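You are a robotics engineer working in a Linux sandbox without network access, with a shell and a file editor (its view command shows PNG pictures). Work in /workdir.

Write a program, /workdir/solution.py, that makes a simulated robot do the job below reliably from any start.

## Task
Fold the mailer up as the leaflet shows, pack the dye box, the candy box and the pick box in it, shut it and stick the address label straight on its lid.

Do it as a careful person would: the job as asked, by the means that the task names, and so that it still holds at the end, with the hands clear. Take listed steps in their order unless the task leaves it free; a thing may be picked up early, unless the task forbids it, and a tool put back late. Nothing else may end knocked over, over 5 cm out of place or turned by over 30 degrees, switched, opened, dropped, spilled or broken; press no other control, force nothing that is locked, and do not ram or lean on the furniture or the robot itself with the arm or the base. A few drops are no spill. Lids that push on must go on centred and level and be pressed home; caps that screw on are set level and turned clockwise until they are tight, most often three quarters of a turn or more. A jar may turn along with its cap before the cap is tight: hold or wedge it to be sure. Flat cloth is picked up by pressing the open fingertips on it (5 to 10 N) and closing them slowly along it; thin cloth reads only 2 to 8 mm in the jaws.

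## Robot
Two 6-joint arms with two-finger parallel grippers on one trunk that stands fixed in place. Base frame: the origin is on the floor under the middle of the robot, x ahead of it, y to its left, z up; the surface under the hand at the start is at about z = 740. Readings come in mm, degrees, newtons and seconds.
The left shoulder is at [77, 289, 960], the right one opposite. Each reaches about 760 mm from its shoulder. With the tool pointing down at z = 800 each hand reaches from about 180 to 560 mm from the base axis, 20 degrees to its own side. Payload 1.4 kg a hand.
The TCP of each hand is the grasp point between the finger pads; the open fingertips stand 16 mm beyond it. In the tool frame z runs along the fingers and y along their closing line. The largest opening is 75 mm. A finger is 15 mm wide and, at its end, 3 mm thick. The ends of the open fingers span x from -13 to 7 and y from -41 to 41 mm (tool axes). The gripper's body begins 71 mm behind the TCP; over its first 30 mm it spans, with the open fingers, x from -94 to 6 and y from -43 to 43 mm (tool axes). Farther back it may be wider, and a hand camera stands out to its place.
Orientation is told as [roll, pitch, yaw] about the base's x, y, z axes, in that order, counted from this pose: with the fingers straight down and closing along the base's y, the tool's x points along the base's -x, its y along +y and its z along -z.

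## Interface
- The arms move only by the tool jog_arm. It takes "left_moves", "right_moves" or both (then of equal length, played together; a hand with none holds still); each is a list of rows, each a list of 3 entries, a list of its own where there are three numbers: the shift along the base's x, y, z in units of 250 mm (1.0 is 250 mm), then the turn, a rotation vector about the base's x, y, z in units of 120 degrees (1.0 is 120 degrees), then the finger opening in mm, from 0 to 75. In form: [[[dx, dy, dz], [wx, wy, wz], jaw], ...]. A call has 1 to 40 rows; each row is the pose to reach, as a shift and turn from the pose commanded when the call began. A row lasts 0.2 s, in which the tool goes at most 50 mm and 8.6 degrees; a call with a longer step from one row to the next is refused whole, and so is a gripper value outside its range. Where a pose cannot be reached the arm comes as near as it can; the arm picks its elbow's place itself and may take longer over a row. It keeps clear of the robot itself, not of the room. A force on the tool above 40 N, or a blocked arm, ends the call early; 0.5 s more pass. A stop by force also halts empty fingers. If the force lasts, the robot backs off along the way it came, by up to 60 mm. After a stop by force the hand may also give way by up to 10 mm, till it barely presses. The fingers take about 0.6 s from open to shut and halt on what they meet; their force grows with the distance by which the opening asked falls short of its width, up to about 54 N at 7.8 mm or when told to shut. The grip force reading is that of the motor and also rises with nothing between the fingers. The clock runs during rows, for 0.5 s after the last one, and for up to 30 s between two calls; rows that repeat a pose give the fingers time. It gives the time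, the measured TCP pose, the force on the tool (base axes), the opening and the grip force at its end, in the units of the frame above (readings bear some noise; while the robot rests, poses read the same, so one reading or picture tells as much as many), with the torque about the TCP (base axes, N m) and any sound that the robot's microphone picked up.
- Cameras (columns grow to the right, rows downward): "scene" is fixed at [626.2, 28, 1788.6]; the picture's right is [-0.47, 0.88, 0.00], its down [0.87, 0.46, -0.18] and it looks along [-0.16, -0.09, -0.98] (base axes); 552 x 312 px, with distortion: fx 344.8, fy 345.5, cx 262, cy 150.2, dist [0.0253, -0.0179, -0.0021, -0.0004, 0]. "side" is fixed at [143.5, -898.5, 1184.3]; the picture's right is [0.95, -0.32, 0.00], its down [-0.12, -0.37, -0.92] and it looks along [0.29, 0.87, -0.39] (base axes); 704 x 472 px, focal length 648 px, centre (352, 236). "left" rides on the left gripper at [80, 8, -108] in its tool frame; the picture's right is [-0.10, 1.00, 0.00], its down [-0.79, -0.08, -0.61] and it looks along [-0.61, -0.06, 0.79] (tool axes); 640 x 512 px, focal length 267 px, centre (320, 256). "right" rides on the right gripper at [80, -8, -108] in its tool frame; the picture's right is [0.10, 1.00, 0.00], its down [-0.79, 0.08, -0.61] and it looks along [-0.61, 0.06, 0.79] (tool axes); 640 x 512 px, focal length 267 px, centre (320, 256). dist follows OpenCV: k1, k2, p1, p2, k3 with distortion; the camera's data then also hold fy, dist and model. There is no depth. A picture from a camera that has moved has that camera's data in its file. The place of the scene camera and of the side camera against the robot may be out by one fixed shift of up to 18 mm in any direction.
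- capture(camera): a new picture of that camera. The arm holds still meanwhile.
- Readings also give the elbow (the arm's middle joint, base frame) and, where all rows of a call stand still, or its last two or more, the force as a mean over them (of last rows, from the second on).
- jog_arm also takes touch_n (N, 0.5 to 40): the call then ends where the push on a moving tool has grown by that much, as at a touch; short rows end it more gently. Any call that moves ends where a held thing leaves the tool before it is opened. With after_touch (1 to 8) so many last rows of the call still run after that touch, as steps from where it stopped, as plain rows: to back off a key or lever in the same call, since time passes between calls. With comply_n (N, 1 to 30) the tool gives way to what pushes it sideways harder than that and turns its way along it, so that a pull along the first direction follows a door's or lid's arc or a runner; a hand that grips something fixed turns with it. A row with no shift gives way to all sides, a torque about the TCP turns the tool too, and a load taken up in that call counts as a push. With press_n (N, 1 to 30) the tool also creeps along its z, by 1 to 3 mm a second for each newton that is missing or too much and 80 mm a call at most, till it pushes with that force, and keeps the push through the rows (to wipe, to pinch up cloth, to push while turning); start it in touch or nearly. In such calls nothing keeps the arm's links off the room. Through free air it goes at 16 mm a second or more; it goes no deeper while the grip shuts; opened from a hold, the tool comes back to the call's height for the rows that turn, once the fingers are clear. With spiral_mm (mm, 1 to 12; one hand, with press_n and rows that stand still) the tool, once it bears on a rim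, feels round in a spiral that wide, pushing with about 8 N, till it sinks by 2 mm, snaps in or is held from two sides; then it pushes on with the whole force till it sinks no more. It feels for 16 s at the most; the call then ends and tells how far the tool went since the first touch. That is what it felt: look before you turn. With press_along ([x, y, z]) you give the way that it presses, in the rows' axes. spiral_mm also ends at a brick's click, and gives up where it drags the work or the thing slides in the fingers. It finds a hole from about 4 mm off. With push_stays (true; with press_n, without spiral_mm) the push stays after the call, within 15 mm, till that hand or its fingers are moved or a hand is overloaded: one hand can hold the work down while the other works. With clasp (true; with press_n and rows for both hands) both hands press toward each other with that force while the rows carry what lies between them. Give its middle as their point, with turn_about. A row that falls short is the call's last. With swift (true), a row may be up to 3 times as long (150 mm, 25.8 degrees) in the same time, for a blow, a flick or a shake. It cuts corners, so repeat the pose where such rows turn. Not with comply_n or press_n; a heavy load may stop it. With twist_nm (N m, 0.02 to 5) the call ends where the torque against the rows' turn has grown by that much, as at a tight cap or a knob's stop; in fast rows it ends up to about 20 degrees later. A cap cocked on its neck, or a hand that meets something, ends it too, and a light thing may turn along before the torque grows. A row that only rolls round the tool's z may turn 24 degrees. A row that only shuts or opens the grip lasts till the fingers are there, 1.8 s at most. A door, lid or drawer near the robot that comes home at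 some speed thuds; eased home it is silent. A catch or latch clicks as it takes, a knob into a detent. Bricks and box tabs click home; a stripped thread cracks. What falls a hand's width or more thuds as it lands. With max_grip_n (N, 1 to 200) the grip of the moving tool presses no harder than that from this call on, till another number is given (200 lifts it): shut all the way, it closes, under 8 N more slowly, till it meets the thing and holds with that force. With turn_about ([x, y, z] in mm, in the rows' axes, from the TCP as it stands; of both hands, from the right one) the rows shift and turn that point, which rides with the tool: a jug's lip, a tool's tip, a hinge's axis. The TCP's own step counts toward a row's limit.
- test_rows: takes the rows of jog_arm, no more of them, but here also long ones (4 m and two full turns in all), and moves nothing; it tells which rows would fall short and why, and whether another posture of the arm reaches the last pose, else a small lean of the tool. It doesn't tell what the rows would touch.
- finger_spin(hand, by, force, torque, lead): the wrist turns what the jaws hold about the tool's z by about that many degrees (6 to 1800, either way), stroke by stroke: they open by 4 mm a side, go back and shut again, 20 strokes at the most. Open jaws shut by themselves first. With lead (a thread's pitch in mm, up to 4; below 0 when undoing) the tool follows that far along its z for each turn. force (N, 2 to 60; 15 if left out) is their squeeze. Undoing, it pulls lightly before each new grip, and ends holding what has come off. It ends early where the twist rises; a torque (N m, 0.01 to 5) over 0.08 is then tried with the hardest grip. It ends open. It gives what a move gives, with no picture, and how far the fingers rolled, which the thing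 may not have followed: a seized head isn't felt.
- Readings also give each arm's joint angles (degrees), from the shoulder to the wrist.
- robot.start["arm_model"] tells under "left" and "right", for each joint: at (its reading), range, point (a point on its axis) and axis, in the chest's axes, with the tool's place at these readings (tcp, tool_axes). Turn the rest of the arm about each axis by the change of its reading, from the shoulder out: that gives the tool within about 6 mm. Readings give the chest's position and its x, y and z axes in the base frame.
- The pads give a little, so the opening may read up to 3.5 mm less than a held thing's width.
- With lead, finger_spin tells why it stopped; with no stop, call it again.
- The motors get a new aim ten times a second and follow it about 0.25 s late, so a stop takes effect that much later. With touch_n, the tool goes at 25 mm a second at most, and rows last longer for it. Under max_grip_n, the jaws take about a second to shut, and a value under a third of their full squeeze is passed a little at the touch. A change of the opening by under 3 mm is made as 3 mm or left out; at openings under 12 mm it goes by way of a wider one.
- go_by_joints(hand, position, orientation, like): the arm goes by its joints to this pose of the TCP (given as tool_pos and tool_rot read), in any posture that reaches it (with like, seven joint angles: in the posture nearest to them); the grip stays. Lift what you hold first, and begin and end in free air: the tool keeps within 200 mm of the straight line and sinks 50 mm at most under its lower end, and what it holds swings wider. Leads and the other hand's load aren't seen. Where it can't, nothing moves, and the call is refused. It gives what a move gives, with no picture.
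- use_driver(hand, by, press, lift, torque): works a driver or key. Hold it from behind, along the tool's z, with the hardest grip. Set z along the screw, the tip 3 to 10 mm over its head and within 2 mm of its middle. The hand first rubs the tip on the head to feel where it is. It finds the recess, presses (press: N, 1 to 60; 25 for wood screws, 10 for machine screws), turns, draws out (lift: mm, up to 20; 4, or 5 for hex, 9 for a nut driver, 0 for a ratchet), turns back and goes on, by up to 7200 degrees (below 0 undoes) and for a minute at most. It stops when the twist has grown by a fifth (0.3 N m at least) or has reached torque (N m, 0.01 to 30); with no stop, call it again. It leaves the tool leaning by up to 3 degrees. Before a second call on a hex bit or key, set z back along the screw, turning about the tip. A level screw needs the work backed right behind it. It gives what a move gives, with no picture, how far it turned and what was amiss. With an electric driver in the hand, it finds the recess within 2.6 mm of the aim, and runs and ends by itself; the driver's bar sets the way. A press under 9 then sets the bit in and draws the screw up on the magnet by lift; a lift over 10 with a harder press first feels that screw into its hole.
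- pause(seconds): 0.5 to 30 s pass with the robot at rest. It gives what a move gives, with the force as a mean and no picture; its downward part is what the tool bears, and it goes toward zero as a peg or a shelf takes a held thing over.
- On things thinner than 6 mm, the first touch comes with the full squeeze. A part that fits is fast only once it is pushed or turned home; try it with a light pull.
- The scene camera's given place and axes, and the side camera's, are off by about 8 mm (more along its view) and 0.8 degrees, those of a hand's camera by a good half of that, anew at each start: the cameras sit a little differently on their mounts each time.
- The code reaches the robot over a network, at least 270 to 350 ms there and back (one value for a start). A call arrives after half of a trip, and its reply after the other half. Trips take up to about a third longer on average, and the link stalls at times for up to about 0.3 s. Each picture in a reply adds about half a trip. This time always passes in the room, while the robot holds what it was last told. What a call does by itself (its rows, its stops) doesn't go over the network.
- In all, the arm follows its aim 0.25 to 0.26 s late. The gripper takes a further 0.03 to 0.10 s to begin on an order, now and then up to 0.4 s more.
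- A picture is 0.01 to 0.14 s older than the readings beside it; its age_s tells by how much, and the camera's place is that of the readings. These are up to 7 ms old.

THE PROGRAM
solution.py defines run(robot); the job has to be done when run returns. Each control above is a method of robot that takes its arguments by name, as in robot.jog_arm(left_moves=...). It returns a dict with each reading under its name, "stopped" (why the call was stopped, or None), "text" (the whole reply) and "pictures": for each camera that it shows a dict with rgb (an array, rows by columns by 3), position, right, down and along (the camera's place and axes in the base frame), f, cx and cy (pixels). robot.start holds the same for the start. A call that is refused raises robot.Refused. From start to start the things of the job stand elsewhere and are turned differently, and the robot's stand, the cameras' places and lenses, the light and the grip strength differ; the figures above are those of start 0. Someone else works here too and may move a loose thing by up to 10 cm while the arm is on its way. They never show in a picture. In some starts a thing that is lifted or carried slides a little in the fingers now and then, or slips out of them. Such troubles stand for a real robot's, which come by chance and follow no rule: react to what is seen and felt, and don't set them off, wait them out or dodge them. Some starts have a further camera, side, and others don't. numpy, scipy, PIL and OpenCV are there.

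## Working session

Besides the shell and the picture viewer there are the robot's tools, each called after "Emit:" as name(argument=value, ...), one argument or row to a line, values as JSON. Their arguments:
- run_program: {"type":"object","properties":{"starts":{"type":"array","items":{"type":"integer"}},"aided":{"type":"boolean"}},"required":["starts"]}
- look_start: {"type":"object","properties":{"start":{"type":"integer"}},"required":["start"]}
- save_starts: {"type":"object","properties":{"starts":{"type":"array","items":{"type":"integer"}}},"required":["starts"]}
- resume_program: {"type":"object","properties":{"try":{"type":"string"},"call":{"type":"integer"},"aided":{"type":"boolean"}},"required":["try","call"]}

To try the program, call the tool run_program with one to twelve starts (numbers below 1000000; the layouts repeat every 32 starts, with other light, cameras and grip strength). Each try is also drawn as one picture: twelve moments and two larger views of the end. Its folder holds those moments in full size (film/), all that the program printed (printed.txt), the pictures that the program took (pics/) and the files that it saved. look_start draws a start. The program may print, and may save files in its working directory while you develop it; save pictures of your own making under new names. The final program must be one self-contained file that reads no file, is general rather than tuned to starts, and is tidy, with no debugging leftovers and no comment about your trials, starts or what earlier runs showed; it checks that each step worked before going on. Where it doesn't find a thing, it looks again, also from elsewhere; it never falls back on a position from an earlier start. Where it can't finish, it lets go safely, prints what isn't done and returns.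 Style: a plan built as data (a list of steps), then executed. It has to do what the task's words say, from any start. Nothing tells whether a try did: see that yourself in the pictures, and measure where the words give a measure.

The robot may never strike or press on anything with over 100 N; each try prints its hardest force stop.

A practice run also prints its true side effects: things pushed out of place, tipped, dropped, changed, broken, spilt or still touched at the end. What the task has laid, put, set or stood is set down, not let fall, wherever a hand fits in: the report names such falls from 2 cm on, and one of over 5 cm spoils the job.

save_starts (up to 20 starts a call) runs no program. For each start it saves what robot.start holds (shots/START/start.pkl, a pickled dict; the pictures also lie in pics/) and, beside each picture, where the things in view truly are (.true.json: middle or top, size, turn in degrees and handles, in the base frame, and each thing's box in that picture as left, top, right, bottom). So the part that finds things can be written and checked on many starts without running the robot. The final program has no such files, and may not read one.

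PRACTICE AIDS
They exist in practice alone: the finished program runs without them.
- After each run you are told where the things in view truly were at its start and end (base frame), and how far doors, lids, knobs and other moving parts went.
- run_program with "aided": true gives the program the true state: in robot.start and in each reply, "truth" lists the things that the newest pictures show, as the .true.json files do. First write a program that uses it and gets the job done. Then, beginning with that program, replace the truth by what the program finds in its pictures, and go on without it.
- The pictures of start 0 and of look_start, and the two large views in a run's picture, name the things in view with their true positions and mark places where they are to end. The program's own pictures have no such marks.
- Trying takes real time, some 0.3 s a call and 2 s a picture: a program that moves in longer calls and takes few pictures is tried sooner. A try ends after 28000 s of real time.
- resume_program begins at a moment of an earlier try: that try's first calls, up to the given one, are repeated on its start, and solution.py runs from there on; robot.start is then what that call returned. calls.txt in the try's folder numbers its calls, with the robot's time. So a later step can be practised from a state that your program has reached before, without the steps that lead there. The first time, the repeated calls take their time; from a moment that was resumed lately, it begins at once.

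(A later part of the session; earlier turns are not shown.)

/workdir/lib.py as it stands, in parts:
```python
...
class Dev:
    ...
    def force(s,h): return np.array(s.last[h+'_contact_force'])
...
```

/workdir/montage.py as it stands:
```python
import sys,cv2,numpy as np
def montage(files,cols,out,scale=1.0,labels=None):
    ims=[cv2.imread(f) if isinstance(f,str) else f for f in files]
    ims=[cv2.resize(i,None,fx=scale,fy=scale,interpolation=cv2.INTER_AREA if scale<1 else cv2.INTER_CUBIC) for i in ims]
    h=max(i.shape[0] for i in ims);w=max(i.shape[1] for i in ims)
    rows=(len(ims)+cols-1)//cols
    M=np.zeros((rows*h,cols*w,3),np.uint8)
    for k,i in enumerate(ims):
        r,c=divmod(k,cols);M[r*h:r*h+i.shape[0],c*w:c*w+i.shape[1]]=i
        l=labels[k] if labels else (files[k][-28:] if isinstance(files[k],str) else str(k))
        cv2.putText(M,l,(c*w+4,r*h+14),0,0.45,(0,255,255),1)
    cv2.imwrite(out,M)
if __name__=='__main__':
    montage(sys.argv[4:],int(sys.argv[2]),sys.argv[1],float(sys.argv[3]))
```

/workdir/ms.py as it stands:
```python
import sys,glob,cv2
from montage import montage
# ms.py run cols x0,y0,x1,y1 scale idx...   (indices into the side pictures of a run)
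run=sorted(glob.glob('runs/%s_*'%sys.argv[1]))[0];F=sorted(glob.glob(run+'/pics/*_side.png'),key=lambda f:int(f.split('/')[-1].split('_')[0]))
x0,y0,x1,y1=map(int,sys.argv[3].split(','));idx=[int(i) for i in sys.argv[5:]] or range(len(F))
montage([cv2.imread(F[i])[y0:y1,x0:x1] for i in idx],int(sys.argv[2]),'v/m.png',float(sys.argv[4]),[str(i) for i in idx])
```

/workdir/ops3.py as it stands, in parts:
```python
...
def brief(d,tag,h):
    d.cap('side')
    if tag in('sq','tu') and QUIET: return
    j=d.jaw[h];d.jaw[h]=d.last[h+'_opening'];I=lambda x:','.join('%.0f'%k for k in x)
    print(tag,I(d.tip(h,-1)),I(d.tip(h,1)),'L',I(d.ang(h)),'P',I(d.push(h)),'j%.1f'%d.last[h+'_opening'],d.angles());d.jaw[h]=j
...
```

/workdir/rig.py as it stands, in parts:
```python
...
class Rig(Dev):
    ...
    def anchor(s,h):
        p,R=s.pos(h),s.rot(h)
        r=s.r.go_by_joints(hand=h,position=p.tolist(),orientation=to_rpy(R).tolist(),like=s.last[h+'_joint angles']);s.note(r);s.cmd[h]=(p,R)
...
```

Emit:
resume_program(
  try="068_start28",
  call=239,
  aided=true,
)

```text
start 28: the program ran to its end; ended at 591 s after 79 calls; force stops 0; side effects: pk box left back ear is still touched; pk box right inner is still touched; pk box front is still touched; pk box right dust is still touched; picture: runs/079_start28/film.png
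truly, at the start (base frame, mm): mailer middle [398.0, -48.0, 741.0], turned -91.0 degrees; dye box middle [297.0, 176.0, 748.0], turned -103.0 degrees; mailer inside top [402.0, -48.0, 743.0], turned -91.0 degrees; candy box middle [419.0, 259.0, 748.0], turned -114.0 degrees; pick box middle [312.0, -389.0, 748.0], turned 175.0 degrees; address label middle [557.0, -285.0, 815.0], turned -121.0 degrees; mailer left front ear middle [308.0, 79.0, 741.0], turned to -0.0 degrees (shut 90.0, open 0.0); mailer right front ear middle [303.0, -173.0, 741.0], turned to -0.0 degrees (shut 90.0, open 0.0); mailer right outer wall middle [396.0, -187.0, 741.0], turned to -0.0 degrees (shut 90.0, open 0.0); mailer right wall top middle [395.0, -225.0, 741.0], turned to 0.0 degrees (shut 90.0, open 0.0); mailer left wall top middle [401.0, 128.0, 741.0], turned to 0.0 degrees (shut 90.0, open 0.0); mailer left outer wall middle [400.0, 90.0, 741.0], turned to -0.0 degrees (shut 90.0, open 0.0); mailer right inner wall middle [395.0, -263.0, 741.0], turned to 0.0 degrees (shut 90.0, open 0.0); mailer left inner wall middle [402.0, 166.0, 741.0], turned to 0.0 degrees (shut 90.0, open 0.0); mailer right back ear middle [489.0, -176.0, 741.0], turned to 0.0 degrees (shut 90.0, open 0.0); mailer front wall middle [304.0, -47.0, 741.0], turned to 0.0 degrees (shut 90.0, open 0.0)
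truly, at the end (base frame, mm): mailer middle [368.0, -51.0, 776.0], turned -94.0 degrees; dye box middle [269.0, 265.0, 748.0], turned -106.0 degrees; mailer inside top [372.0, -51.0, 778.0], turned -94.0 degrees; candy box middle [512.0, 267.0, 748.0], turned -1.0 degrees; pick box middle [312.0, -389.0, 748.0], turned 175.0 degrees; address label middle [557.0, -285.0, 815.0], turned -121.0 degrees; mailer left back ear middle [407.0, 50.0, 787.0], turned to 93.1 degrees (shut 90.0, open 0.0); mailer right front ear middle [325.0, -137.0, 833.0], turned to 89.0 degrees (shut 90.0, open 0.0); mailer left outer wall middle [378.0, 84.0, 748.0], turned to 8.1 degrees (shut 90.0, open 0.0); mailer right wall top middle [359.0, -135.0, 870.0], turned to 77.6 degrees (shut 90.0, open 0.0); mailer right inner wall middle [362.0, -110.0, 844.0], turned to 51.9 degrees (shut 90.0, open 0.0); mailer right outer wall middle [360.0, -145.0, 836.0], turned to 86.1 degrees (shut 90.0, open 0.0); mailer left wall top middle [380.0, 122.0, 744.0], turned to -0.3 degrees (shut 90.0, open 0.0); mailer left front ear middle [303.0, 81.0, 775.0], turned to -27.2 degrees (shut 90.0, open 0.0); mailer right back ear middle [393.0, -142.0, 835.0], turned to 89.2 degrees (shut 90.0, open 0.0); mailer front wall middle [306.0, -39.0, 807.0], turned to 85.8 degrees (shut 90.0, open 0.0)
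truly, parts that move: mailer left front ear turns from 90 (shut) to 0 (open) degrees: -0 at the start, -48.9 to 0.2 on the way, -27.2 at the end; mailer right front ear turns from 90 (shut) to 0 (open) degrees: -0 at the start, -48.9 to 148.6 on the way, 89 at the end; mailer right outer wall turns from 90 (shut) to 0 (open) degrees: -0 at the start, -0 to 90.4 on the way, 86.1 at the end; mailer right wall top turns from 90 (shut) to 0 (open) degrees: 0 at the start, 0 to 97.5 on the way, 77.6 at the end; mailer left wall top turns from 90 (shut) to 0 (open) degrees: 0 at the start, -0.4 to 0 on the way, -0.3 at the end; mailer left outer wall turns from 90 (shut) to 0 (open) degrees: -0 at the start, -0 to 8.1 on the way, 8.1 at the end; mailer right inner wall turns from 90 (shut) to 0 (open) degrees: 0 at the start, 0 to 67.9 on the way, 51.9 at the end; mailer left inner wall turns from 90 (shut) to 0 (open) degrees: 0 at the start, 0 to 16.7 on the way, 16.7 at the end
=-24 RBE=80 RFE=-24
wait 10,-26,15 10,-25,13 L 58,-61 P 3,-3,-3 j2.6 M[364  -5 741] y-100.0 t0 FW=154 LFE=-49 RBE=80 RFE=-49
  >  t=496 M[353.0, -16.0] -91.0 t0 FW=84 LFE=-26 RBE=80 RFE=-26 RIW=16
ear 65,-33,12 65,-33,12 L 4,1 P -2,-1,-3 j0.0 M[353 -16 741] y-91.0 t0 FW=86 LBE=79 LFE=-26 RBE=80 RFE=149
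  >  t=524 M[353.0, -16.0] -91.0 t0 FW=86 LBE=79 LFE=-26 LIW=17 RBE=80 RFE=85 RIW=16
  >  t=529 M[353.0, -15.0] -91.0 t0 FW=86 LBE=78 LFE=-26 LIW=17 RBE=80 RFE=85 RIW=16
pinch 106,74,34 108,74,33 L 10,-15 P -0,-0,-1 j2.0 M[352 -16 742] y-91.0 t0 FW=86 LBE=78 LFE=-26 RBE=79 RFE=85 RIW=16 RLWw=1
up 98,41,41 100,41,41 L 1,18 P -2,10,-17 j2.0 M[338 -14 741] y-91.0 t0 BW=32 FW=86 LBE=78 LFE=-26 RBE=88 RFE=85 RIW=16 RLWw=1
  >  t=540 M[338.0, -14.0] -91.0 t0 BW=33 FW=86 LBE=78 LFE=-26 LIW=17 RBE=88 RFE=85 RIW=16
pinch 105,48,36 107,49,36 L 8,-14 P 1,-0,2 j2.0 M[338 -14 741] y-91.0 t0 BW=33 LBE=78 LLWw=1 RBE=89 RFE=85 RLWw=1
left 106,48,36 108,48,36 L 8,-14 P 1,0,2 j2.0 M[337 -14 742] y-91.0 t0 BW=32 FW=86 LBE=78 LFE=-26 LIW=17 LLWw=1 RIW=16
up 94,33,16 96,33,16 L 0,39 P -1,3,-13 j2.0 M[349 -18 741] y-90.0 t0 BW=85 FW=86 LBE=89 LFE=-26 LIW=17 LLWw=1 RIW=16
  >  t=560 M[349.0, -19.0] -90.0 t0 BW=85 FW=86 LBE=89 LFE=-26 LIW=17 RBE=80 RFE=85 RIW=16
low 267,-25,4 267,-25,4 L 42,13 P -3,2,-2 j0.0 M[349 -19 742] y-90.0 t0 BW=86 FW=86 LBE=89 LFE=-26 LIW=17 LLWw=1 RIW=16
a 197,-23,79 197,-23,79 L 42,14 P 2,-1,4 j0.0 M[352 -16 742] y-91.0 t0 BW=86 LBE=90 LFE=-26 LIW=17 LLWw=1 RIW=31 ROW=25 RWT=8
b 113,-28,116 159,-18,78 L 42,13 P -8,4,-8 j59.7 M[349 -14 742] y-94.0 t0 LBE=93 LFE=-26 RBE=87 RFE=86 RIW=32 RLWw=1 ROW=67 RWT=9
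c 65,-29,88 120,-18,46 L 39,13 P -6,3,-10 j69.9 M[349 -14 741] y-94.0 t0 LBE=93 LFE=-26 RBE=90 RFE=90 RIW=44 RLWw=1 ROW=90 RWT=25
   ! stopped in row 4 (right hand): the held thing left the tool; the commanded pose is now the []
d 57,-26,59 119,-21,39 L 19,14 P 0,0,0 j66.1 M[350 -14 742] y-94.0 t0 LBE=93 LFE=-26 RBE=90 RFE=90 RIW=45 RLWw=7 ROW=90 RWT=76
e 74,-20,37 125,-20,32 L 5,15 P -1,-0,-7 j51.0 M[358 -13 741] y-90.0 t0 BW=88 LBE=91 LFE=-26 LOW=1 RBE=90 RFE=90 RIW=65 ROW=89 RWT=98
f 84,-12,31 117,-12,30 L 1,17 P 3,-4,-8 j33.6 M[369 -18 741] y-85.0 t0 FW=86 LBE=85 LFE=-26 RBE=90 RFE=89 RIW=68 ROW=89 RWT=95
g 82,-6,26 115,-7,27 L -2,18 P -2,-5,-10 j33.1 M[373 -20 741] y-82.0 t0 FW=86 LBE=83 LFE=-26 RBE=90 RFE=89 RIW=68 ROW=89 RWT=95
[]
  >  t=589 M[368.0, -51.0] -94.0 t14 BW=88 FW=86 LBE=93 LFE=-27 LIW=17 LOW=8 RBE=89 RFE=89 RIW=52 RLWw=7 ROW=86 RWT=78
```

```bash
cd /workdir; sed -n '292,320p' runs/079_start28/calls.txt | tr '\n' ';'; cat >> ops7.py <<'E'
def push_on(d,h,W,**k):
    for i in range(4):
        r=d.go(**{h:W},**k)
        if 'left the tool' not in str(r['stopped']): return r
        W=W[-1:]
def sounds(r): return [l for l in r['text'].split('\n') if 'click' in l or 'sound' in l or 'hear' in l]
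def side_roll(d,h,v=-22,bk=14):
    def W(ph,de,r,L,j,F=0):
        H=A(103.3,1.4)+70*cs(ph);n=cs(ph+de-90);t=H+3.4*cs(ph+de/2)*2+(r-4)*cs(ph+de)+1.4*n
        return wp(d,h,(t[0],v,t[1]),Rx(bk)@Ry(L)@BASE_R,j,(-F*n[0],0,-F*n[1]),-1)
    T=lambda u,z,L,j,f=-1,F=(0,0,0):wp(d,h,(u,v,z),Rx(bk)@Ry(L)@BASE_R,j,F,f)
    def go(W,tag=None,**k):
        r=push_on(d,h,W if isinstance(W,list) else [W],**k)
        if sounds(r): print(sounds(r))
        if tag: brief(d,tag,h)
    go([T(265,80,30,0),T(268,25,42,0)]);go(T(265,5,42,0),v=60,hold=2)
    go([T(232,5,42,0),W(12,20,50,42,0),W(30,30,52,42,0)],v=50,hold=1)
    go([W(60,40,55,42,30,2),W(80,50,55,42,70,3)],'b',v=50,hold=1)
    go([W(88,68,55,38,75,4)],'c',v=40,hold=1)
    go([W(90,95,55,26,70,4),W(90,115,56,14,64,4)],'d',v=40,hold=1)
    go([T(58,28,-3,52,F=(3,0,-3))],'e',v=40,hold=1)
    go([T(72,22,-12,42)],'f',v=20,hold=1)
    go([T(85,24,-14,31)],'g',v=20,hold=1)
    go([T(95,28,-12,18)],'h',v=20,hold=2)
    go([T(95,30,0,6)],'i',v=20,hold=3)
    go([T(92,30,0,16)],'j',v=20,hold=3)
    go(T(88,30,0,26),hold=3);go(T(88,120,0,26));see(d)
E
cat > solution.py <<'E'
import sys; sys.path.insert(0,'/workdir')
from ops7 import *
def run(robot):
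    d=Rig(robot);see(d);d.anchor('right')
    side_roll(d,'right')
E
```

```text
292 554.7 s jog_arm;293 555.0 s capture;294 560.1 s jog_arm;295 560.4 s capture;296 560.9 s capture;297 561.4 s capture;298 563.7 s jog_arm;299 565.3 s jog_arm;300 565.6 s capture;301 569.4 s jog_arm;302 569.7 s capture;303 572.5 s jog_arm;304 572.9 s capture;305 575.6 s jog_arm;306 575.9 s capture;307 578.7 s jog_arm;308 579.1 s capture;309 581.0 s jog_arm;310 581.4 s capture;311 583.3 s jog_arm;312 583.6 s capture;313 585.8 s jog_arm;314 586.1 s capture;315 587.9 s jog_arm;316 589.4 s jog_arm;317 589.9 s capture;318 590.3 s capture;
```

Emit:
resume_program(
  try="079_start28",
  call=297,
  aided=true,
)

```text
start 28: the program ran to its end; ended at 598 s after 29 calls; force stops 0; side effects: pk box left back ear is still touched; pk box right inner is still touched; pk box right dust is still touched; picture: runs/080_start28/film.png
truly, at the start (base frame, mm): mailer middle [398.0, -48.0, 741.0], turned -91.0 degrees; dye box middle [297.0, 176.0, 748.0], turned -103.0 degrees; mailer inside top [402.0, -48.0, 743.0], turned -91.0 degrees; candy box middle [419.0, 259.0, 748.0], turned -114.0 degrees; pick box middle [312.0, -389.0, 748.0], turned 175.0 degrees; address label middle [557.0, -285.0, 815.0], turned -121.0 degrees; mailer left front ear middle [308.0, 79.0, 741.0], turned to -0.0 degrees (shut 90.0, open 0.0); mailer right front ear middle [303.0, -173.0, 741.0], turned to -0.0 degrees (shut 90.0, open 0.0); mailer right outer wall middle [396.0, -187.0, 741.0], turned to -0.0 degrees (shut 90.0, open 0.0); mailer right wall top middle [395.0, -225.0, 741.0], turned to 0.0 degrees (shut 90.0, open 0.0); mailer left wall top middle [401.0, 128.0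, 741.0], turned to 0.0 degrees (shut 90.0, open 0.0); mailer left outer wall middle [400.0, 90.0, 741.0], turned to -0.0 degrees (shut 90.0, open 0.0); mailer right inner wall middle [395.0, -263.0, 741.0], turned to 0.0 degrees (shut 90.0, open 0.0); mailer left inner wall middle [402.0, 166.0, 741.0], turned to 0.0 degrees (shut 90.0, open 0.0); mailer right back ear middle [489.0, -176.0, 741.0], turned to 0.0 degrees (shut 90.0, open 0.0); mailer front wall middle [304.0, -47.0, 741.0], turned to 0.0 degrees (shut 90.0, open 0.0)
truly, at the end (base frame, mm): mailer middle [367.0, -55.0, 780.0], turned -95.0 degrees; dye box middle [269.0, 265.0, 748.0], turned -106.0 degrees; candy box middle [512.0, 267.0, 748.0], turned -1.0 degrees; pick box middle [312.0, -389.0, 748.0], turned 175.0 degrees; address label middle [557.0, -285.0, 815.0], turned -121.0 degrees; mailer left back ear middle [408.0, 46.0, 788.0], turned to 93.9 degrees (shut 90.0, open 0.0); mailer right front ear middle [322.0, -138.0, 841.0], turned to 89.2 degrees (shut 90.0, open 0.0); mailer left outer wall middle [379.0, 79.0, 749.0], turned to 8.4 degrees (shut 90.0, open 0.0); mailer right wall top middle [357.0, -135.0, 879.0], turned to 20.7 degrees (shut 90.0, open 0.0); mailer right inner wall middle [359.0, -120.0, 850.0], turned to 121.7 degrees (shut 90.0, open 0.0); mailer right outer wall middle [357.0, -146.0, 842.0], turned to 88.1 degrees (shut 90.0, open 0.0); mailer left wall top middle [383.0, 117.0, 744.0], turned to -0.3 degrees (shut 90.0, open 0.0); mailer left front ear middle [303.0, 78.0, 776.0], turned to -28.0 degrees (shut 90.0, open 0.0); mailer right back ear middle [390.0, -145.0, 841.0], turned to 89.4 degrees (shut 90.0, open 0.0); mailer front wall middle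 [304.0, -40.0, 812.0], turned to 84.4 degrees (shut 90.0, open 0.0); mailer back wall middle [426.0, -50.0, 817.0], turned to 89.2 degrees (shut 90.0, open 0.0)
truly, parts that move: mailer left front ear turns from 90 (shut) to 0 (open) degrees: -0 at the start, -48.9 to 0.2 on the way, -28 at the end; mailer right front ear turns from 90 (shut) to 0 (open) degrees: -0 at the start, -48.9 to 148.6 on the way, 89.2 at the end; mailer right outer wall turns from 90 (shut) to 0 (open) degrees: -0 at the start, -0 to 90.4 on the way, 88.1 at the end; mailer right wall top turns from 90 (shut) to 0 (open) degrees: 0 at the start, 0 to 29.7 on the way, 20.7 at the end; mailer left wall top turns from 90 (shut) to 0 (open) degrees: 0 at the start, -0.4 to 0 on the way, -0.3 at the end; mailer left outer wall turns from 90 (shut) to 0 (open) degrees: -0 at the start, -0 to 8.4 on the way, 8.4 at the end; mailer right inner wall turns from 90 (shut) to 0 (open) degrees: 0 at the start, 0 to 133.8 on the way, 121.7 at the end; mailer left inner wall turns from 90 (shut) to 0 (open) degrees: 0 at the start, 0 to 16.7 on the way, 16.7 at the end
  >  t=561 M[349.0, -19.0] -90.0 t0 BW=85 FW=86 LBE=89 LFE=-26 LIW=17 RIW=16
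b 81,-26,120 132,-15,74 L 44,13 P -8,4,-9 j69.9 M[350 -14 742] y-93.0 t0 LBE=92 LFE=-26 RBE=88 RFE=88 RIW=35 RLWw=1 ROW=80 RWT=10
c 57,-27,100 115,-16,54 L 39,13 P -5,3,-9 j75.1 M[351 -14 741] y-93.0 t0 LBE=92 LFE=-26 RBE=90 RFE=90 RIW=46 RLWw=1 ROW=90 RWT=14
d 58,-19,52 122,-17,39 L 12,15 P -2,-0,-7 j65.0 M[354 -13 742] y-92.0 t0 LBE=92 LFE=-26 RBE=89 RFE=89 RIW=117 RLWw=11 ROW=86 RWT=15
e 71,-15,30 122,-19,34 L -6,16 P -0,-1,-8 j52.2 M[361 -12 741] y-88.0 t0 FW=86 LBE=90 LFE=-26 RBE=90 RFE=90 RIW=133 ROW=90 RWT=28
   ! stopped in row 2 (right hand): the held thing left the tool; the commanded pose is now the []
f 70,-18,24 110,-20,31 L -12,15 P 2,-2,-1 j40.3 M[370 -16 741] y-84.0 t0 FW=85 LBE=85 LFE=-26 RBE=90 RFE=90 RIW=134 ROW=90 RWT=20
g 78,-18,25 111,-20,31 L -13,15 P 3,-3,1 j33.1 M[370 -16 741] y-84.0 t0 FW=84 LBE=85 LFE=-26 RBE=90 RFE=90 RIW=132 ROW=90 RWT=29
h 81,-16,25 113,-18,31 L -11,15 P 2,-4,6 j32.8 M[370 -18 741] y-84.0 t0 FW=84 LBE=85 LFE=-26 RBE=90 RFE=90 RIW=131 ROW=90 RWT=30
i 83,-19,30 116,-19,30 L -1,15 P -2,-1,0 j32.8 M[368 -24 741] y-85.0 t0 FW=84 LBE=84 LFE=-26 RBE=90 RFE=90 RIW=131 ROW=90 RWT=25
j 83,-19,30 116,-19,31 L -0,15 P -0,-2,0 j32.8 M[369 -24 741] y-85.0 t0 FW=84 LBE=84 LFE=-26 RBE=90 RFE=90 RIW=131 ROW=90 RWT=24
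  >  t=597 M[367.0, -54.0] -95.0 t15 BW=87 FW=84 LBE=94 LFE=-28 LIW=17 LOW=8 RBE=89 RFE=89 RIW=120 RLWw=11 ROW=88 RWT=21
```

```bash
cd /workdir; python ms.py 080 3 280,110,480,340 2.2 2 3 4 6 8 10
```

```text
(no output)
```

View /workdir/v/m.png

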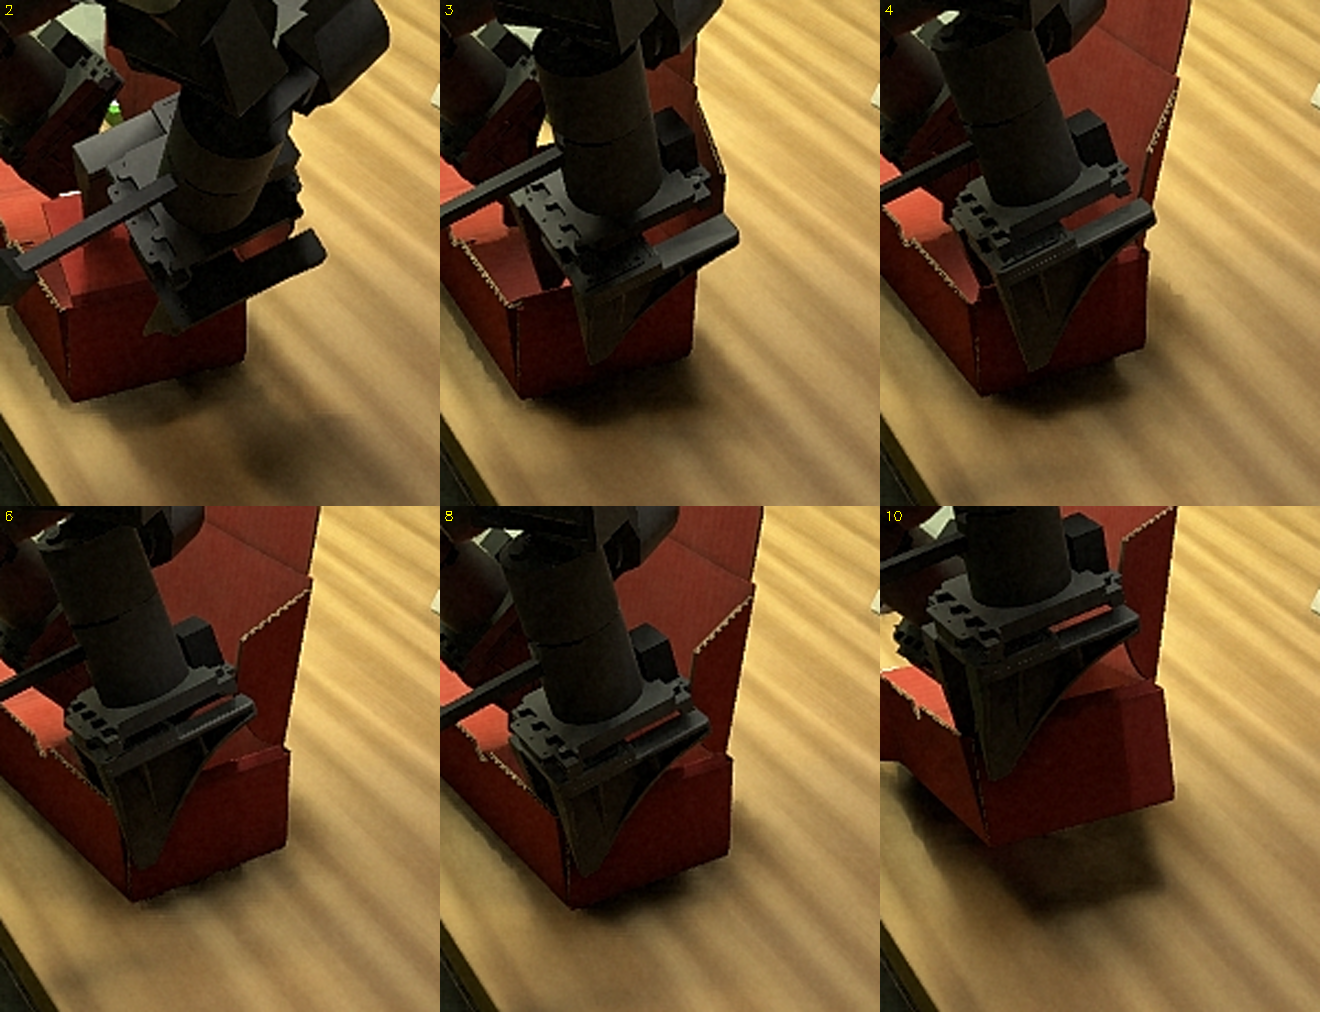

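```bash
cd /workdir; cat >> ops7.py <<'E'
def side_roll(d,h,v=-22,bk=26):
    def W(ph,de,r,L,j,F=0,bk=bk):
        H=A(103.3,1.4)+70*cs(ph);n=cs(ph+de-90);t=H+3.4*cs(ph+de/2)*2+(r-4)*cs(ph+de)+1.4*n
        return wp(d,h,(t[0],v,t[1]),Rx(bk)@Ry(L)@BASE_R,j,(-F*n[0],0,-F*n[1]),-1)
    T=lambda u,z,L,j,f=-1,F=(0,0,0),bk=bk:wp(d,h,(u,v,z),Rx(bk)@Ry(L)@BASE_R,j,F,f)
    def go(W,tag=None,**k):
        r=push_on(d,h,W if isinstance(W,list) else [W],**k)
        if sounds(r): print(sounds(r))
        if tag: brief(d,tag,h)
    go([T(265,80,30,0,bk=10),T(268,25,42,0,bk=10)]);go(T(265,5,42,0,bk=10),v=60,hold=2)
    go([T(232,5,42,0,bk=10),W(12,20,50,42,0,bk=10),W(30,30,52,42,0,bk=14)],v=50,hold=1)
    go([W(60,40,53,42,30,2,bk=22),W(80,50,53,42,70,3)],'b',v=50,hold=1)
    go([W(88,68,50,38,72,4)],'c',v=40,hold=1)
    go([W(90,95,50,26,66,4),W(90,115,52,14,58,4)],'d',v=40,hold=1)
    go([T(60,32,4,47,F=(3,0,-3))],'e',v=40,hold=1)
    go([T(72,26,0,34)],'f',v=20,hold=1)
    go([T(85,25,-3,22)],'g',v=20,hold=1)
    go([T(95,27,-3,10)],'h',v=20,hold=2)
    go([T(96,27,0,3)],'i',v=20,hold=3)
    go([T(92,27,0,16)],'j',v=20,hold=3)
    go(T(80,30,0,44),hold=3);go(T(80,120,0,44));see(d)
E
```

```text
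(no output)
```

Emit:
resume_program(
  try="079_start28",
  call=297,
  aided=true,
)

```text
start 28: the program ran to its end; ended at 600 s after 30 calls; force stops 0; side effects: pk box left back ear is still touched; picture: runs/081_start28/film.png
truly, at the start (base frame, mm): mailer middle [398.0, -48.0, 741.0], turned -91.0 degrees; dye box middle [297.0, 176.0, 748.0], turned -103.0 degrees; mailer inside top [402.0, -48.0, 743.0], turned -91.0 degrees; candy box middle [419.0, 259.0, 748.0], turned -114.0 degrees; pick box middle [312.0, -389.0, 748.0], turned 175.0 degrees; address label middle [557.0, -285.0, 815.0], turned -121.0 degrees; mailer left front ear middle [308.0, 79.0, 741.0], turned to -0.0 degrees (shut 90.0, open 0.0); mailer right front ear middle [303.0, -173.0, 741.0], turned to -0.0 degrees (shut 90.0, open 0.0); mailer right outer wall middle [396.0, -187.0, 741.0], turned to -0.0 degrees (shut 90.0, open 0.0); mailer right wall top middle [395.0, -225.0, 741.0], turned to 0.0 degrees (shut 90.0, open 0.0); mailer left wall top middle [401.0, 128.0, 741.0], turned to 0.0 degrees (shut 90.0, open 0.0); mailer left outer wall middle [400.0, 90.0, 741.0], turned to -0.0 degrees (shut 90.0, open 0.0); mailer right inner wall middle [395.0, -263.0, 741.0], turned to 0.0 degrees (shut 90.0, open 0.0); mailer left inner wall middle [402.0, 166.0, 741.0], turned to 0.0 degrees (shut 90.0, open 0.0); mailer right back ear middle [489.0, -176.0, 741.0], turned to 0.0 degrees (shut 90.0, open 0.0); mailer front wall middle [304.0, -47.0, 741.0], turned to 0.0 degrees (shut 90.0, open 0.0)
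truly, at the end (base frame, mm): mailer middle [359.0, -20.0, 742.0], turned -90.0 degrees; dye box middle [269.0, 265.0, 748.0], turned -106.0 degrees; mailer inside top [363.0, -20.0, 743.0], turned -90.0 degrees; candy box middle [512.0, 267.0, 748.0], turned -1.0 degrees; pick box middle [312.0, -389.0, 748.0], turned 175.0 degrees; address label middle [557.0, -285.0, 815.0], turned -121.0 degrees; mailer left back ear middle [393.0, 80.0, 776.0], turned to 89.9 degrees (shut 90.0, open 0.0); mailer left outer wall middle [359.0, 119.0, 742.0], turned to 0.4 degrees (shut 90.0, open 0.0); mailer right inner wall middle [358.0, -135.0, 816.0], turned to 77.0 degrees (shut 90.0, open 0.0); mailer left wall top middle [360.0, 157.0, 742.0], turned to -0.3 degrees (shut 90.0, open 0.0); mailer left front ear middle [286.0, 105.0, 774.0], turned to -26.4 degrees (shut 90.0, open 0.0); mailer right wall top middle [358.0, -167.0, 801.0], turned to 31.0 degrees (shut 90.0, open 0.0); mailer right front ear middle [323.0, -121.0, 778.0], turned to 84.8 degrees (shut 90.0, open 0.0); mailer right lid wing middle [420.0, -137.0, 870.0], turned to 0.8 degrees (shut 90.0, open 0.0); mailer right outer wall middle [358.0, -145.0, 770.0], turned to 51.1 degrees (shut 90.0, open 0.0); mailer back wall middle [419.0, -20.0, 777.0], turned to 88.2 degrees (shut 90.0, open 0.0)
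truly, parts that move: mailer left front ear turns from 90 (shut) to 0 (open) degrees: -0 at the start, -26.5 to -0 on the way, -26.4 at the end; mailer right front ear turns from 90 (shut) to 0 (open) degrees: -0 at the start, -0 to 90 on the way, 84.8 at the end; mailer right outer wall turns from 90 (shut) to 0 (open) degrees: -0 at the start, -0 to 90.4 on the way, 51.1 at the end; mailer right wall top turns from 90 (shut) to 0 (open) degrees: 0 at the start, 0 to 57.6 on the way, 31 at the end; mailer left wall top turns from 90 (shut) to 0 (open) degrees: 0 at the start, -0.3 to 0 on the way, -0.3 at the end; mailer left outer wall turns from 90 (shut) to 0 (open) degrees: -0 at the start, -0 to 0.6 on the way, 0.4 at the end; mailer right inner wall turns from 90 (shut) to 0 (open) degrees: 0 at the start, 0 to 136.7 on the way, 77 at the end; mailer left inner wall turns from 90 (shut) to 0 (open) degrees: 0 at the start, 0 to 16.7 on the way, 16.7 at the end
  >  t=561 M[349.0, -19.0] -90.0 t0 BW=85 FW=86 LBE=89 LFE=-26 LIW=17 RIW=16
b 82,-27,118 133,-7,75 L 46,25 P -10,6,-10 j69.9 M[349 -14 742] y-94.0 t0 LBE=93 LFE=-26 RBE=89 RFE=88 RIW=34 RLWw=1 ROW=81 RWT=9
c 61,-26,97 116,-7,58 L 42,25 P -5,4,-8 j70.2 M[349 -14 741] y-94.0 t0 LBE=93 LFE=-26 RBE=90 RFE=90 RIW=47 RLWw=1 ROW=90 RWT=15
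d 56,-24,55 112,-16,43 L 16,26 P 2,1,-5 j58.0 M[350 -14 741] y-94.0 t0 BW=87 LBE=93 LFE=-26 RBE=89 RFE=89 RIW=110 ROW=87 RWT=20
e 62,-22,32 110,-20,30 L 4,27 P 3,0,-6 j47.3 M[352 -15 742] y-93.0 t0 FW=86 LBE=92 LFE=-26 RBE=90 RFE=90 RIW=133 ROW=90 RWT=17
f 65,-20,30 100,-20,29 L 2,27 P 2,0,-5 j34.5 M[353 -16 741] y-92.0 t0 FW=86 LBE=92 LFE=-26 RBE=90 RFE=90 RIW=137 ROW=90 RWT=16
   ! stopped in row 3 (right hand): the held thing left the tool; the commanded pose is now the []
g 76,-19,27 98,-20,28 L -1,26 P 3,-1,-1 j21.2 M[354 -17 741] y-92.0 t0 FW=86 LBE=92 LFE=-26 RBE=90 RFE=90 RIW=130 ROW=90 RWT=35
   ! stopped in row 4 (right hand): the held thing left the tool; the commanded pose is now the []
h 88,-17,28 98,-18,28 L -2,27 P 3,-5,8 j10.4 M[355 -17 742] y-92.0 t0 FW=86 LBE=92 LFE=-26 RBE=90 RFE=90 RIW=121 ROW=90 RWT=57
i 90,-16,28 99,-17,28 L 0,27 P 2,-5,7 j8.4 M[355 -18 742] y-92.0 t0 FW=86 LBE=91 LFE=-26 RBE=90 RFE=90 RIW=122 ROW=90 RWT=58
j 87,-17,28 103,-17,28 L 1,27 P 3,-5,7 j16.5 M[355 -18 742] y-92.0 t0 FW=86 LBE=91 LFE=-26 RBE=90 RFE=90 RIW=122 ROW=90 RWT=53
  >  t=599 M[358.0, -19.0] -90.0 t0 BW=88 FW=86 LBE=90 LFE=-26 LIW=17 RBE=90 RFE=85 RIW=77 ROW=51 RWT=31
```

```bash
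cd /workdir; cat >> ops7.py <<'E'
def side_roll(d,h,v=-22,bk=26):
    def W(ph,de,r,L,j,F=0,bk=bk):
        H=A(103.3,1.4)+70*cs(ph);n=cs(ph+de-90);t=H+6.8*cs(ph+max(de/4,min(90,de-42)))+r*cs(ph+de)+1.4*n
        return wp(d,h,(t[0],v,t[1]),Rx(bk)@Ry(L)@BASE_R,j,(-F*n[0],0,-F*n[1]),-1)
    T=lambda u,z,L,j,f=-1,F=(0,0,0),bk=bk:wp(d,h,(u,v,z),Rx(bk)@Ry(L)@BASE_R,j,F,f)
    def go(W,tag=None,**k):
        r=push_on(d,h,W if isinstance(W,list) else [W],**k)
        if sounds(r): print(sounds(r))
        if tag: brief(d,tag,h)
    go([T(265,80,30,0,bk=10),T(268,25,42,0,bk=10)]);go(T(265,5,42,0,bk=10),v=60,hold=2)
    go([T(232,5,42,0,bk=10),W(12,20,45,42,0,bk=10),W(30,30,40,42,0,3,bk=14)],v=50,hold=1)
    go([W(60,36,30,42,30,5,bk=22),W(86,42,24,42,60,6)],'b',v=50,hold=1)
    go([W(90,65,27,38,56,8)],'c',v=30,hold=1)
    go([W(90,95,32,30,48,8)],'d',v=30,hold=1)
    go([W(90,120,38,16,45,7)],'e',v=30,hold=1)
    go([W(90,145,46,4,37,6)],'f',v=30,hold=1)
    go([T(82,22,-3,25,F=(3,0,0))],'g',v=20,hold=1)
    go([T(95,24,-3,10)],'h',v=20,hold=2)
    go([T(96,24,0,3)],'i',v=20,hold=3)
    go([T(92,24,0,16)],'j',v=20,hold=3)
    go(T(80,30,0,44),hold=3);go(T(80,120,0,44));see(d)
E
```

```text
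(no output)
```

Emit:
resume_program(
  try="079_start28",
  call=297,
  aided=true,
)

```text
start 28: the program ran to its end; ended at 595 s after 28 calls; force stops 0; side effects: pk box left back ear is still touched; picture: runs/082_start28/film.png
truly, at the start (base frame, mm): mailer middle [398.0, -48.0, 741.0], turned -91.0 degrees; dye box middle [297.0, 176.0, 748.0], turned -103.0 degrees; mailer inside top [402.0, -48.0, 743.0], turned -91.0 degrees; candy box middle [419.0, 259.0, 748.0], turned -114.0 degrees; pick box middle [312.0, -389.0, 748.0], turned 175.0 degrees; address label middle [557.0, -285.0, 815.0], turned -121.0 degrees; mailer left front ear middle [308.0, 79.0, 741.0], turned to -0.0 degrees (shut 90.0, open 0.0); mailer right front ear middle [303.0, -173.0, 741.0], turned to -0.0 degrees (shut 90.0, open 0.0); mailer right outer wall middle [396.0, -187.0, 741.0], turned to -0.0 degrees (shut 90.0, open 0.0); mailer right wall top middle [395.0, -225.0, 741.0], turned to 0.0 degrees (shut 90.0, open 0.0); mailer left wall top middle [401.0, 128.0, 741.0], turned to 0.0 degrees (shut 90.0, open 0.0); mailer left outer wall middle [400.0, 90.0, 741.0], turned to -0.0 degrees (shut 90.0, open 0.0); mailer right inner wall middle [395.0, -263.0, 741.0], turned to 0.0 degrees (shut 90.0, open 0.0); mailer left inner wall middle [402.0, 166.0, 741.0], turned to 0.0 degrees (shut 90.0, open 0.0); mailer right back ear middle [489.0, -176.0, 741.0], turned to 0.0 degrees (shut 90.0, open 0.0); mailer front wall middle [304.0, -47.0, 741.0], turned to 0.0 degrees (shut 90.0, open 0.0)
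truly, at the end (base frame, mm): mailer middle [353.0, -16.0, 742.0], turned -92.0 degrees; dye box middle [269.0, 265.0, 748.0], turned -106.0 degrees; mailer inside top [357.0, -17.0, 743.0], turned -92.0 degrees; candy box middle [512.0, 267.0, 748.0], turned -1.0 degrees; pick box middle [312.0, -389.0, 748.0], turned 175.0 degrees; address label middle [557.0, -285.0, 815.0], turned -121.0 degrees; mailer left back ear middle [391.0, 81.0, 776.0], turned to 91.7 degrees (shut 90.0, open 0.0); mailer left outer wall middle [359.0, 122.0, 742.0], turned to 0.3 degrees (shut 90.0, open 0.0); mailer right wall top middle [349.0, -116.0, 813.0], turned to 69.5 degrees (shut 90.0, open 0.0); mailer left wall top middle [361.0, 160.0, 742.0], turned to -0.3 degrees (shut 90.0, open 0.0); mailer left front ear middle [286.0, 110.0, 774.0], turned to -26.4 degrees (shut 90.0, open 0.0); mailer right front ear middle [314.0, -115.0, 777.0], turned to 89.5 degrees (shut 90.0, open 0.0); mailer right lid wing middle [412.0, -137.0, 869.0], turned to 0.8 degrees (shut 90.0, open 0.0); mailer right inner wall middle [349.0, -111.0, 780.0], turned to 107.0 degrees (shut 90.0, open 0.0); mailer right outer wall middle [349.0, -120.0, 777.0], turned to 89.7 degrees (shut 90.0, open 0.0); mailer back wall middle [414.0, -19.0, 777.0], turned to 87.7 degrees (shut 90.0, open 0.0)
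truly, parts that move: mailer left front ear turns from 90 (shut) to 0 (open) degrees: -0 at the start, -26.5 to -0 on the way, -26.4 at the end; mailer right front ear turns from 90 (shut) to 0 (open) degrees: -0 at the start, -0 to 90.1 on the way, 89.5 at the end; mailer right outer wall turns from 90 (shut) to 0 (open) degrees: -0 at the start, -0 to 90.4 on the way, 89.7 at the end; mailer right wall top turns from 90 (shut) to 0 (open) degrees: 0 at the start, 0 to 98.4 on the way, 69.5 at the end; mailer left wall top turns from 90 (shut) to 0 (open) degrees: 0 at the start, -0.3 to 0 on the way, -0.3 at the end; mailer left outer wall turns from 90 (shut) to 0 (open) degrees: -0 at the start, -0 to 0.4 on the way, 0.3 at the end; mailer right inner wall turns from 90 (shut) to 0 (open) degrees: 0 at the start, 0 to 110.7 on the way, 107 at the end; mailer left inner wall turns from 90 (shut) to 0 (open) degrees: 0 at the start, 0 to 16.7 on the way, 16.7 at the end
  >  t=561 M[349.0, -19.0] -90.0 t0 BW=85 FW=86 LBE=89 LFE=-26 LIW=17 RIW=16
b 91,-29,99 135,-11,62 L 46,24 P -7,5,-7 j60.0 M[348 -13 742] y-94.0 t0 LBE=94 LFE=-26 RBE=89 RFE=89 RIW=27 RLWw=1 ROW=85 RWT=6
c 77,-27,88 121,-11,56 L 41,25 P 0,0,-5 j56.0 M[348 -13 741] y-94.0 t0 LBE=94 LFE=-26 RBE=90 RFE=90 RIW=40 RLWw=1 ROW=90 RWT=21
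d 68,-25,71 110,-14,50 L 33,25 P 1,1,-7 j48.4 M[348 -13 741] y-94.0 t0 LBE=94 LFE=-26 RBE=90 RFE=90 RIW=39 RLWw=1 ROW=90 RWT=70
e 66,-23,53 110,-17,43 L 18,26 P 4,-0,-5 j45.5 M[349 -14 741] y-94.0 t0 BW=87 LBE=93 LFE=-26 RBE=90 RFE=90 RIW=39 ROW=90 RWT=97
f 73,-21,35 111,-19,33 L 4,27 P 4,-1,-5 j37.7 M[350 -15 741] y-93.0 t0 BW=87 LBE=93 LFE=-26 RBE=90 RFE=90 RIW=63 ROW=90 RWT=98
g 75,-16,27 101,-17,27 L -1,27 P 6,-1,-6 j25.5 M[352 -17 741] y-92.0 t0 FW=86 LBE=92 LFE=-26 RBE=90 RFE=89 RIW=66 ROW=89 RWT=97
h 86,-15,28 98,-15,28 L -2,28 P 3,-3,-1 j11.9 M[353 -16 741] y-92.0 t0 FW=86 LBE=92 LFE=-26 RBE=90 RFE=90 RIW=108 ROW=90 RWT=69
i 89,-15,28 97,-15,28 L 0,28 P 1,-2,-3 j8.7 M[353 -16 741] y-92.0 t0 FW=86 LBE=92 LFE=-26 RBE=90 RFE=90 RIW=111 ROW=90 RWT=69
j 86,-17,27 102,-17,26 L 1,27 P 2,-2,1 j15.7 M[353 -16 741] y-92.0 t0 FW=86 LBE=92 LFE=-26 RBE=90 RFE=90 RIW=107 ROW=90 RWT=70
  >  t=594 M[353.0, -16.0] -92.0 t0 BW=88 FW=86 LBE=92 LFE=-26 LIW=17 RBE=90 RFE=90 RIW=107 ROW=90 RWT=70
```

```bash
cd /workdir; tail -3 runs/082_start28/calls.txt; cat > solution.py <<'E'
import sys; sys.path.insert(0,'/workdir')
from ops7 import *
def run(robot):
    d=Rig(robot);see(d);d.anchor('right');h='right';d.cap('right')
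    T=lambda z,j,bk=35,v=3:wp(d,h,(100,v-(z-20)*.3,z),Rx(bk)@BASE_R,j)
    def go(W,tag=None,**k):
        r=push_on(d,h,W if isinstance(W,list) else [W],**k)
        if sounds(r): print(sounds(r))
        if tag: brief(d,tag,h)
        return r
    go([T(110,36),T(34,36)],'in',hold=1);d.cap('right')
    go(T(34,0),'sq',hold=6,max_grip_n=7)
    for z in(26,20,14,9):
        r=go(T(z,0),'z%d'%z,v=15,hold=2);print(d.force(h))
    print(r['text'])
    go(T(9,16),'open',hold=4,max_grip_n=200);go([T(30,30),T(110,30)]);see(d);d.cap('right')
E
```

```text
323 593.9 s jog_arm
324 594.3 s capture
325 594.8 s capture
```

Emit:
resume_program(
  try="082_start28",
  call=325,
  aided=true,
)

```text
start 28: the program ran to its end; ended at 620 s after 23 calls; force stops 2, the hardest at 45 N; side effects: pk box left back ear is still touched; picture: runs/083_start28/film.png
truly, at the start (base frame, mm): mailer middle [398.0, -48.0, 741.0], turned -91.0 degrees; dye box middle [297.0, 176.0, 748.0], turned -103.0 degrees; mailer inside top [402.0, -48.0, 743.0], turned -91.0 degrees; candy box middle [419.0, 259.0, 748.0], turned -114.0 degrees; pick box middle [312.0, -389.0, 748.0], turned 175.0 degrees; address label middle [557.0, -285.0, 815.0], turned -121.0 degrees; mailer left front ear middle [308.0, 79.0, 741.0], turned to -0.0 degrees (shut 90.0, open 0.0); mailer right front ear middle [303.0, -173.0, 741.0], turned to -0.0 degrees (shut 90.0, open 0.0); mailer right outer wall middle [396.0, -187.0, 741.0], turned to -0.0 degrees (shut 90.0, open 0.0); mailer right wall top middle [395.0, -225.0, 741.0], turned to 0.0 degrees (shut 90.0, open 0.0); mailer left wall top middle [401.0, 128.0, 741.0], turned to 0.0 degrees (shut 90.0, open 0.0); mailer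 left outer wall middle [400.0, 90.0, 741.0], turned to -0.0 degrees (shut 90.0, open 0.0); mailer right inner wall middle [395.0, -263.0, 741.0], turned to 0.0 degrees (shut 90.0, open 0.0); mailer left inner wall middle [402.0, 166.0, 741.0], turned to 0.0 degrees (shut 90.0, open 0.0); mailer right back ear middle [489.0, -176.0, 741.0], turned to 0.0 degrees (shut 90.0, open 0.0); mailer front wall middle [304.0, -47.0, 741.0], turned to 0.0 degrees (shut 90.0, open 0.0)
truly, at the end (base frame, mm): mailer middle [376.0, -23.0, 742.0], turned -84.0 degrees; dye box middle [269.0, 265.0, 748.0], turned -106.0 degrees; mailer inside top [380.0, -22.0, 744.0], turned -84.0 degrees; candy box middle [512.0, 267.0, 748.0], turned -1.0 degrees; pick box middle [312.0, -389.0, 748.0], turned 175.0 degrees; address label middle [557.0, -285.0, 815.0], turned -121.0 degrees; mailer left back ear middle [398.0, 83.0, 776.0], turned to 83.6 degrees (shut 90.0, open 0.0); mailer left outer wall middle [361.0, 115.0, 742.0], turned to 0.4 degrees (shut 90.0, open 0.0); mailer right wall top middle [387.0, -122.0, 813.0], turned to 82.8 degrees (shut 90.0, open 0.0); mailer left front ear middle [291.0, 92.0, 775.0], turned to -26.4 degrees (shut 90.0, open 0.0); mailer right front ear middle [354.0, -126.0, 777.0], turned to 89.5 degrees (shut 90.0, open 0.0); mailer right inner wall middle [387.0, -119.0, 779.0], turned to 96.5 degrees (shut 90.0, open 0.0); mailer right outer wall middle [388.0, -126.0, 778.0], turned to 89.6 degrees (shut 90.0, open 0.0); mailer left inner wall middle [353.0, 189.0, 752.0], turned to 16.7 degrees (shut 90.0, open 0.0); mailer left lid wing middle [423.0, 102.0, 869.0], turned to 1.2 degrees (shut 90.0, open 0.0); mailer back wall middle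 [435.0, -16.0, 777.0], turned to 89.4 degrees (shut 90.0, open 0.0)
truly, parts that move: mailer left front ear turns from 90 (shut) to 0 (open) degrees: -0 at the start, -26.5 to -0 on the way, -26.4 at the end; mailer right front ear turns from 90 (shut) to 0 (open) degrees: -0 at the start, -0 to 90.1 on the way, 89.5 at the end; mailer right outer wall turns from 90 (shut) to 0 (open) degrees: -0 at the start, -0 to 90.4 on the way, 89.6 at the end; mailer right wall top turns from 90 (shut) to 0 (open) degrees: 0 at the start, 0 to 98.4 on the way, 82.8 at the end; mailer left wall top turns from 90 (shut) to 0 (open) degrees: 0 at the start, -0.3 to 0 on the way, -0.3 at the end; mailer left outer wall turns from 90 (shut) to 0 (open) degrees: -0 at the start, -0 to 0.5 on the way, 0.4 at the end; mailer right inner wall turns from 90 (shut) to 0 (open) degrees: 0 at the start, 0 to 110.7 on the way, 96.5 at the end; mailer left inner wall turns from 90 (shut) to 0 (open) degrees: 0 at the start, 0 to 16.7 on the way, 16.7 at the end
  >  t=595 M[353.0, -16.0] -92.0 t0 BW=88 LBE=92 LFE=-26 RFE=90 RIW=107 ROW=90 RWT=70
in 83,-6,33 119,-7,33 L 0,34 P -1,5,-6 j35.7 M[354 -17 742] y-92.0 t0 BW=88 FW=86 LBE=92 LFE=-26 RFE=90 RIW=107 ROW=90 RWT=70
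sq 94,-3,33 103,-3,33 L 1,35 P 2,-2,3 j9.3 M[355 -18 742] y-92.0 t0 BW=88 FW=86 LBE=91 LFE=-26 LLWw=1 RFE=90 RIW=106 ROW=90 RWT=74
   ! None ['heard: click, click']
['heard: click, click']
z26 95,1,29 104,1,29 L 0,35 P -2,9,-17 j9.0 M[357 -18 741] y-91.0 t0 BW=88 FW=87 LBE=91 LFE=-26 LLWw=1 RFE=90 RIW=99 ROW=90 RWT=81
[-7.7  0.6 19.3]
z20 96,4,26 105,4,26 L -0,36 P -3,14,-28 j9.0 M[360 -18 741] y-91.0 t0 BW=89 FW=88 LBE=90 LFE=-26 LLWw=1 RFE=90 RIW=99 ROW=90 RWT=81
[-13.4  -3.1  27.4]
   ! stopped in row 5 (right hand): the force on the tool passed its limit at 42 N (the reading []
z14 93,12,29 102,12,29 L -0,38 P 0,0,0 j9.0 M[365 -18 741] y-89.0 t0 BW=89 FW=88 LBE=89 LFE=-26 LIW=17 RFE=90 RIW=99 ROW=90 RWT=82
[-3.7 -1.1 11.4]
   ! stopped in row 7 (right hand): the force on the tool passed its limit at 45 N (the reading []
z9 93,17,28 102,17,28 L -0,39 P 0,0,0 j9.0 M[368 -17 742] y-88.0 t0 BW=89 FW=88 LBE=89 LFE=-26 LIW=17 RFE=90 RIW=98 ROW=90 RWT=82
[-7.7 -2.4 17. ]
time: 613.9
left_tool_pos: [374.6, 79.4, 770.5]
left_tool_rot: [-1.8, -43.3, 0.9]
left_contact_force: [1.1, 0.6, 0.5]
left_ft_torque: [-0.04, 0.15, 0.02]
left_opening: 2.0
left_gripper_force: 53.0
left_joint angles: [43.0, 27.0, 0.0, 134.4, -16.8, 116.9, 34.4]
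left_elbow: [162.0, 204.8, 1195.1]
right_tool_pos: [355.1, -111.4, 783.9]
right_tool_rot: [-0.7, -39.3, 0.6]
right_contact_force: [-7.7, -2.4, 17.0]
right_ft_torque: [0.13, -0.01, 0.15]
right_opening: 9.0
right_gripper_force: 31.3
right_joint angles: [40.3, 19.5, 0.0, 138.7, -10.0, 114.4, 32.9]
right_elbow: [143.0, -230.0, 1209.0]
right joints allow a turn about the tool's z of: [80.0, -160.0]
chest position: [-0.1, -0.2, 959.9]
chest axes: [[1.0, 0.0, 0.0003], [0.0, 1.0, 0.0], [-0.0003, 0.0, 1.0]]
stops so far: 2, the hardest at 45 N
stopped in row 7 (right hand): the force on the tool passed its limit at 45 N (the readings are from after the stop); the commanded pose is now the measured one
open 91,10,10 108,10,10 L -0,36 P 1,-4,3 j16.2 M[368 -17 742] y-88.0 t0 BW=89 FW=88 LBE=88 LFE=-26 LIW=17 RFE=90 RIW=97 ROW=90 RWT=83
  >  t=618 M[376.0, -23.0] -84.0 t0 BW=89 FW=88 LBE=84 LFE=-26 LIW=17 RFE=90 RIW=96 ROW=90 RWT=83
```

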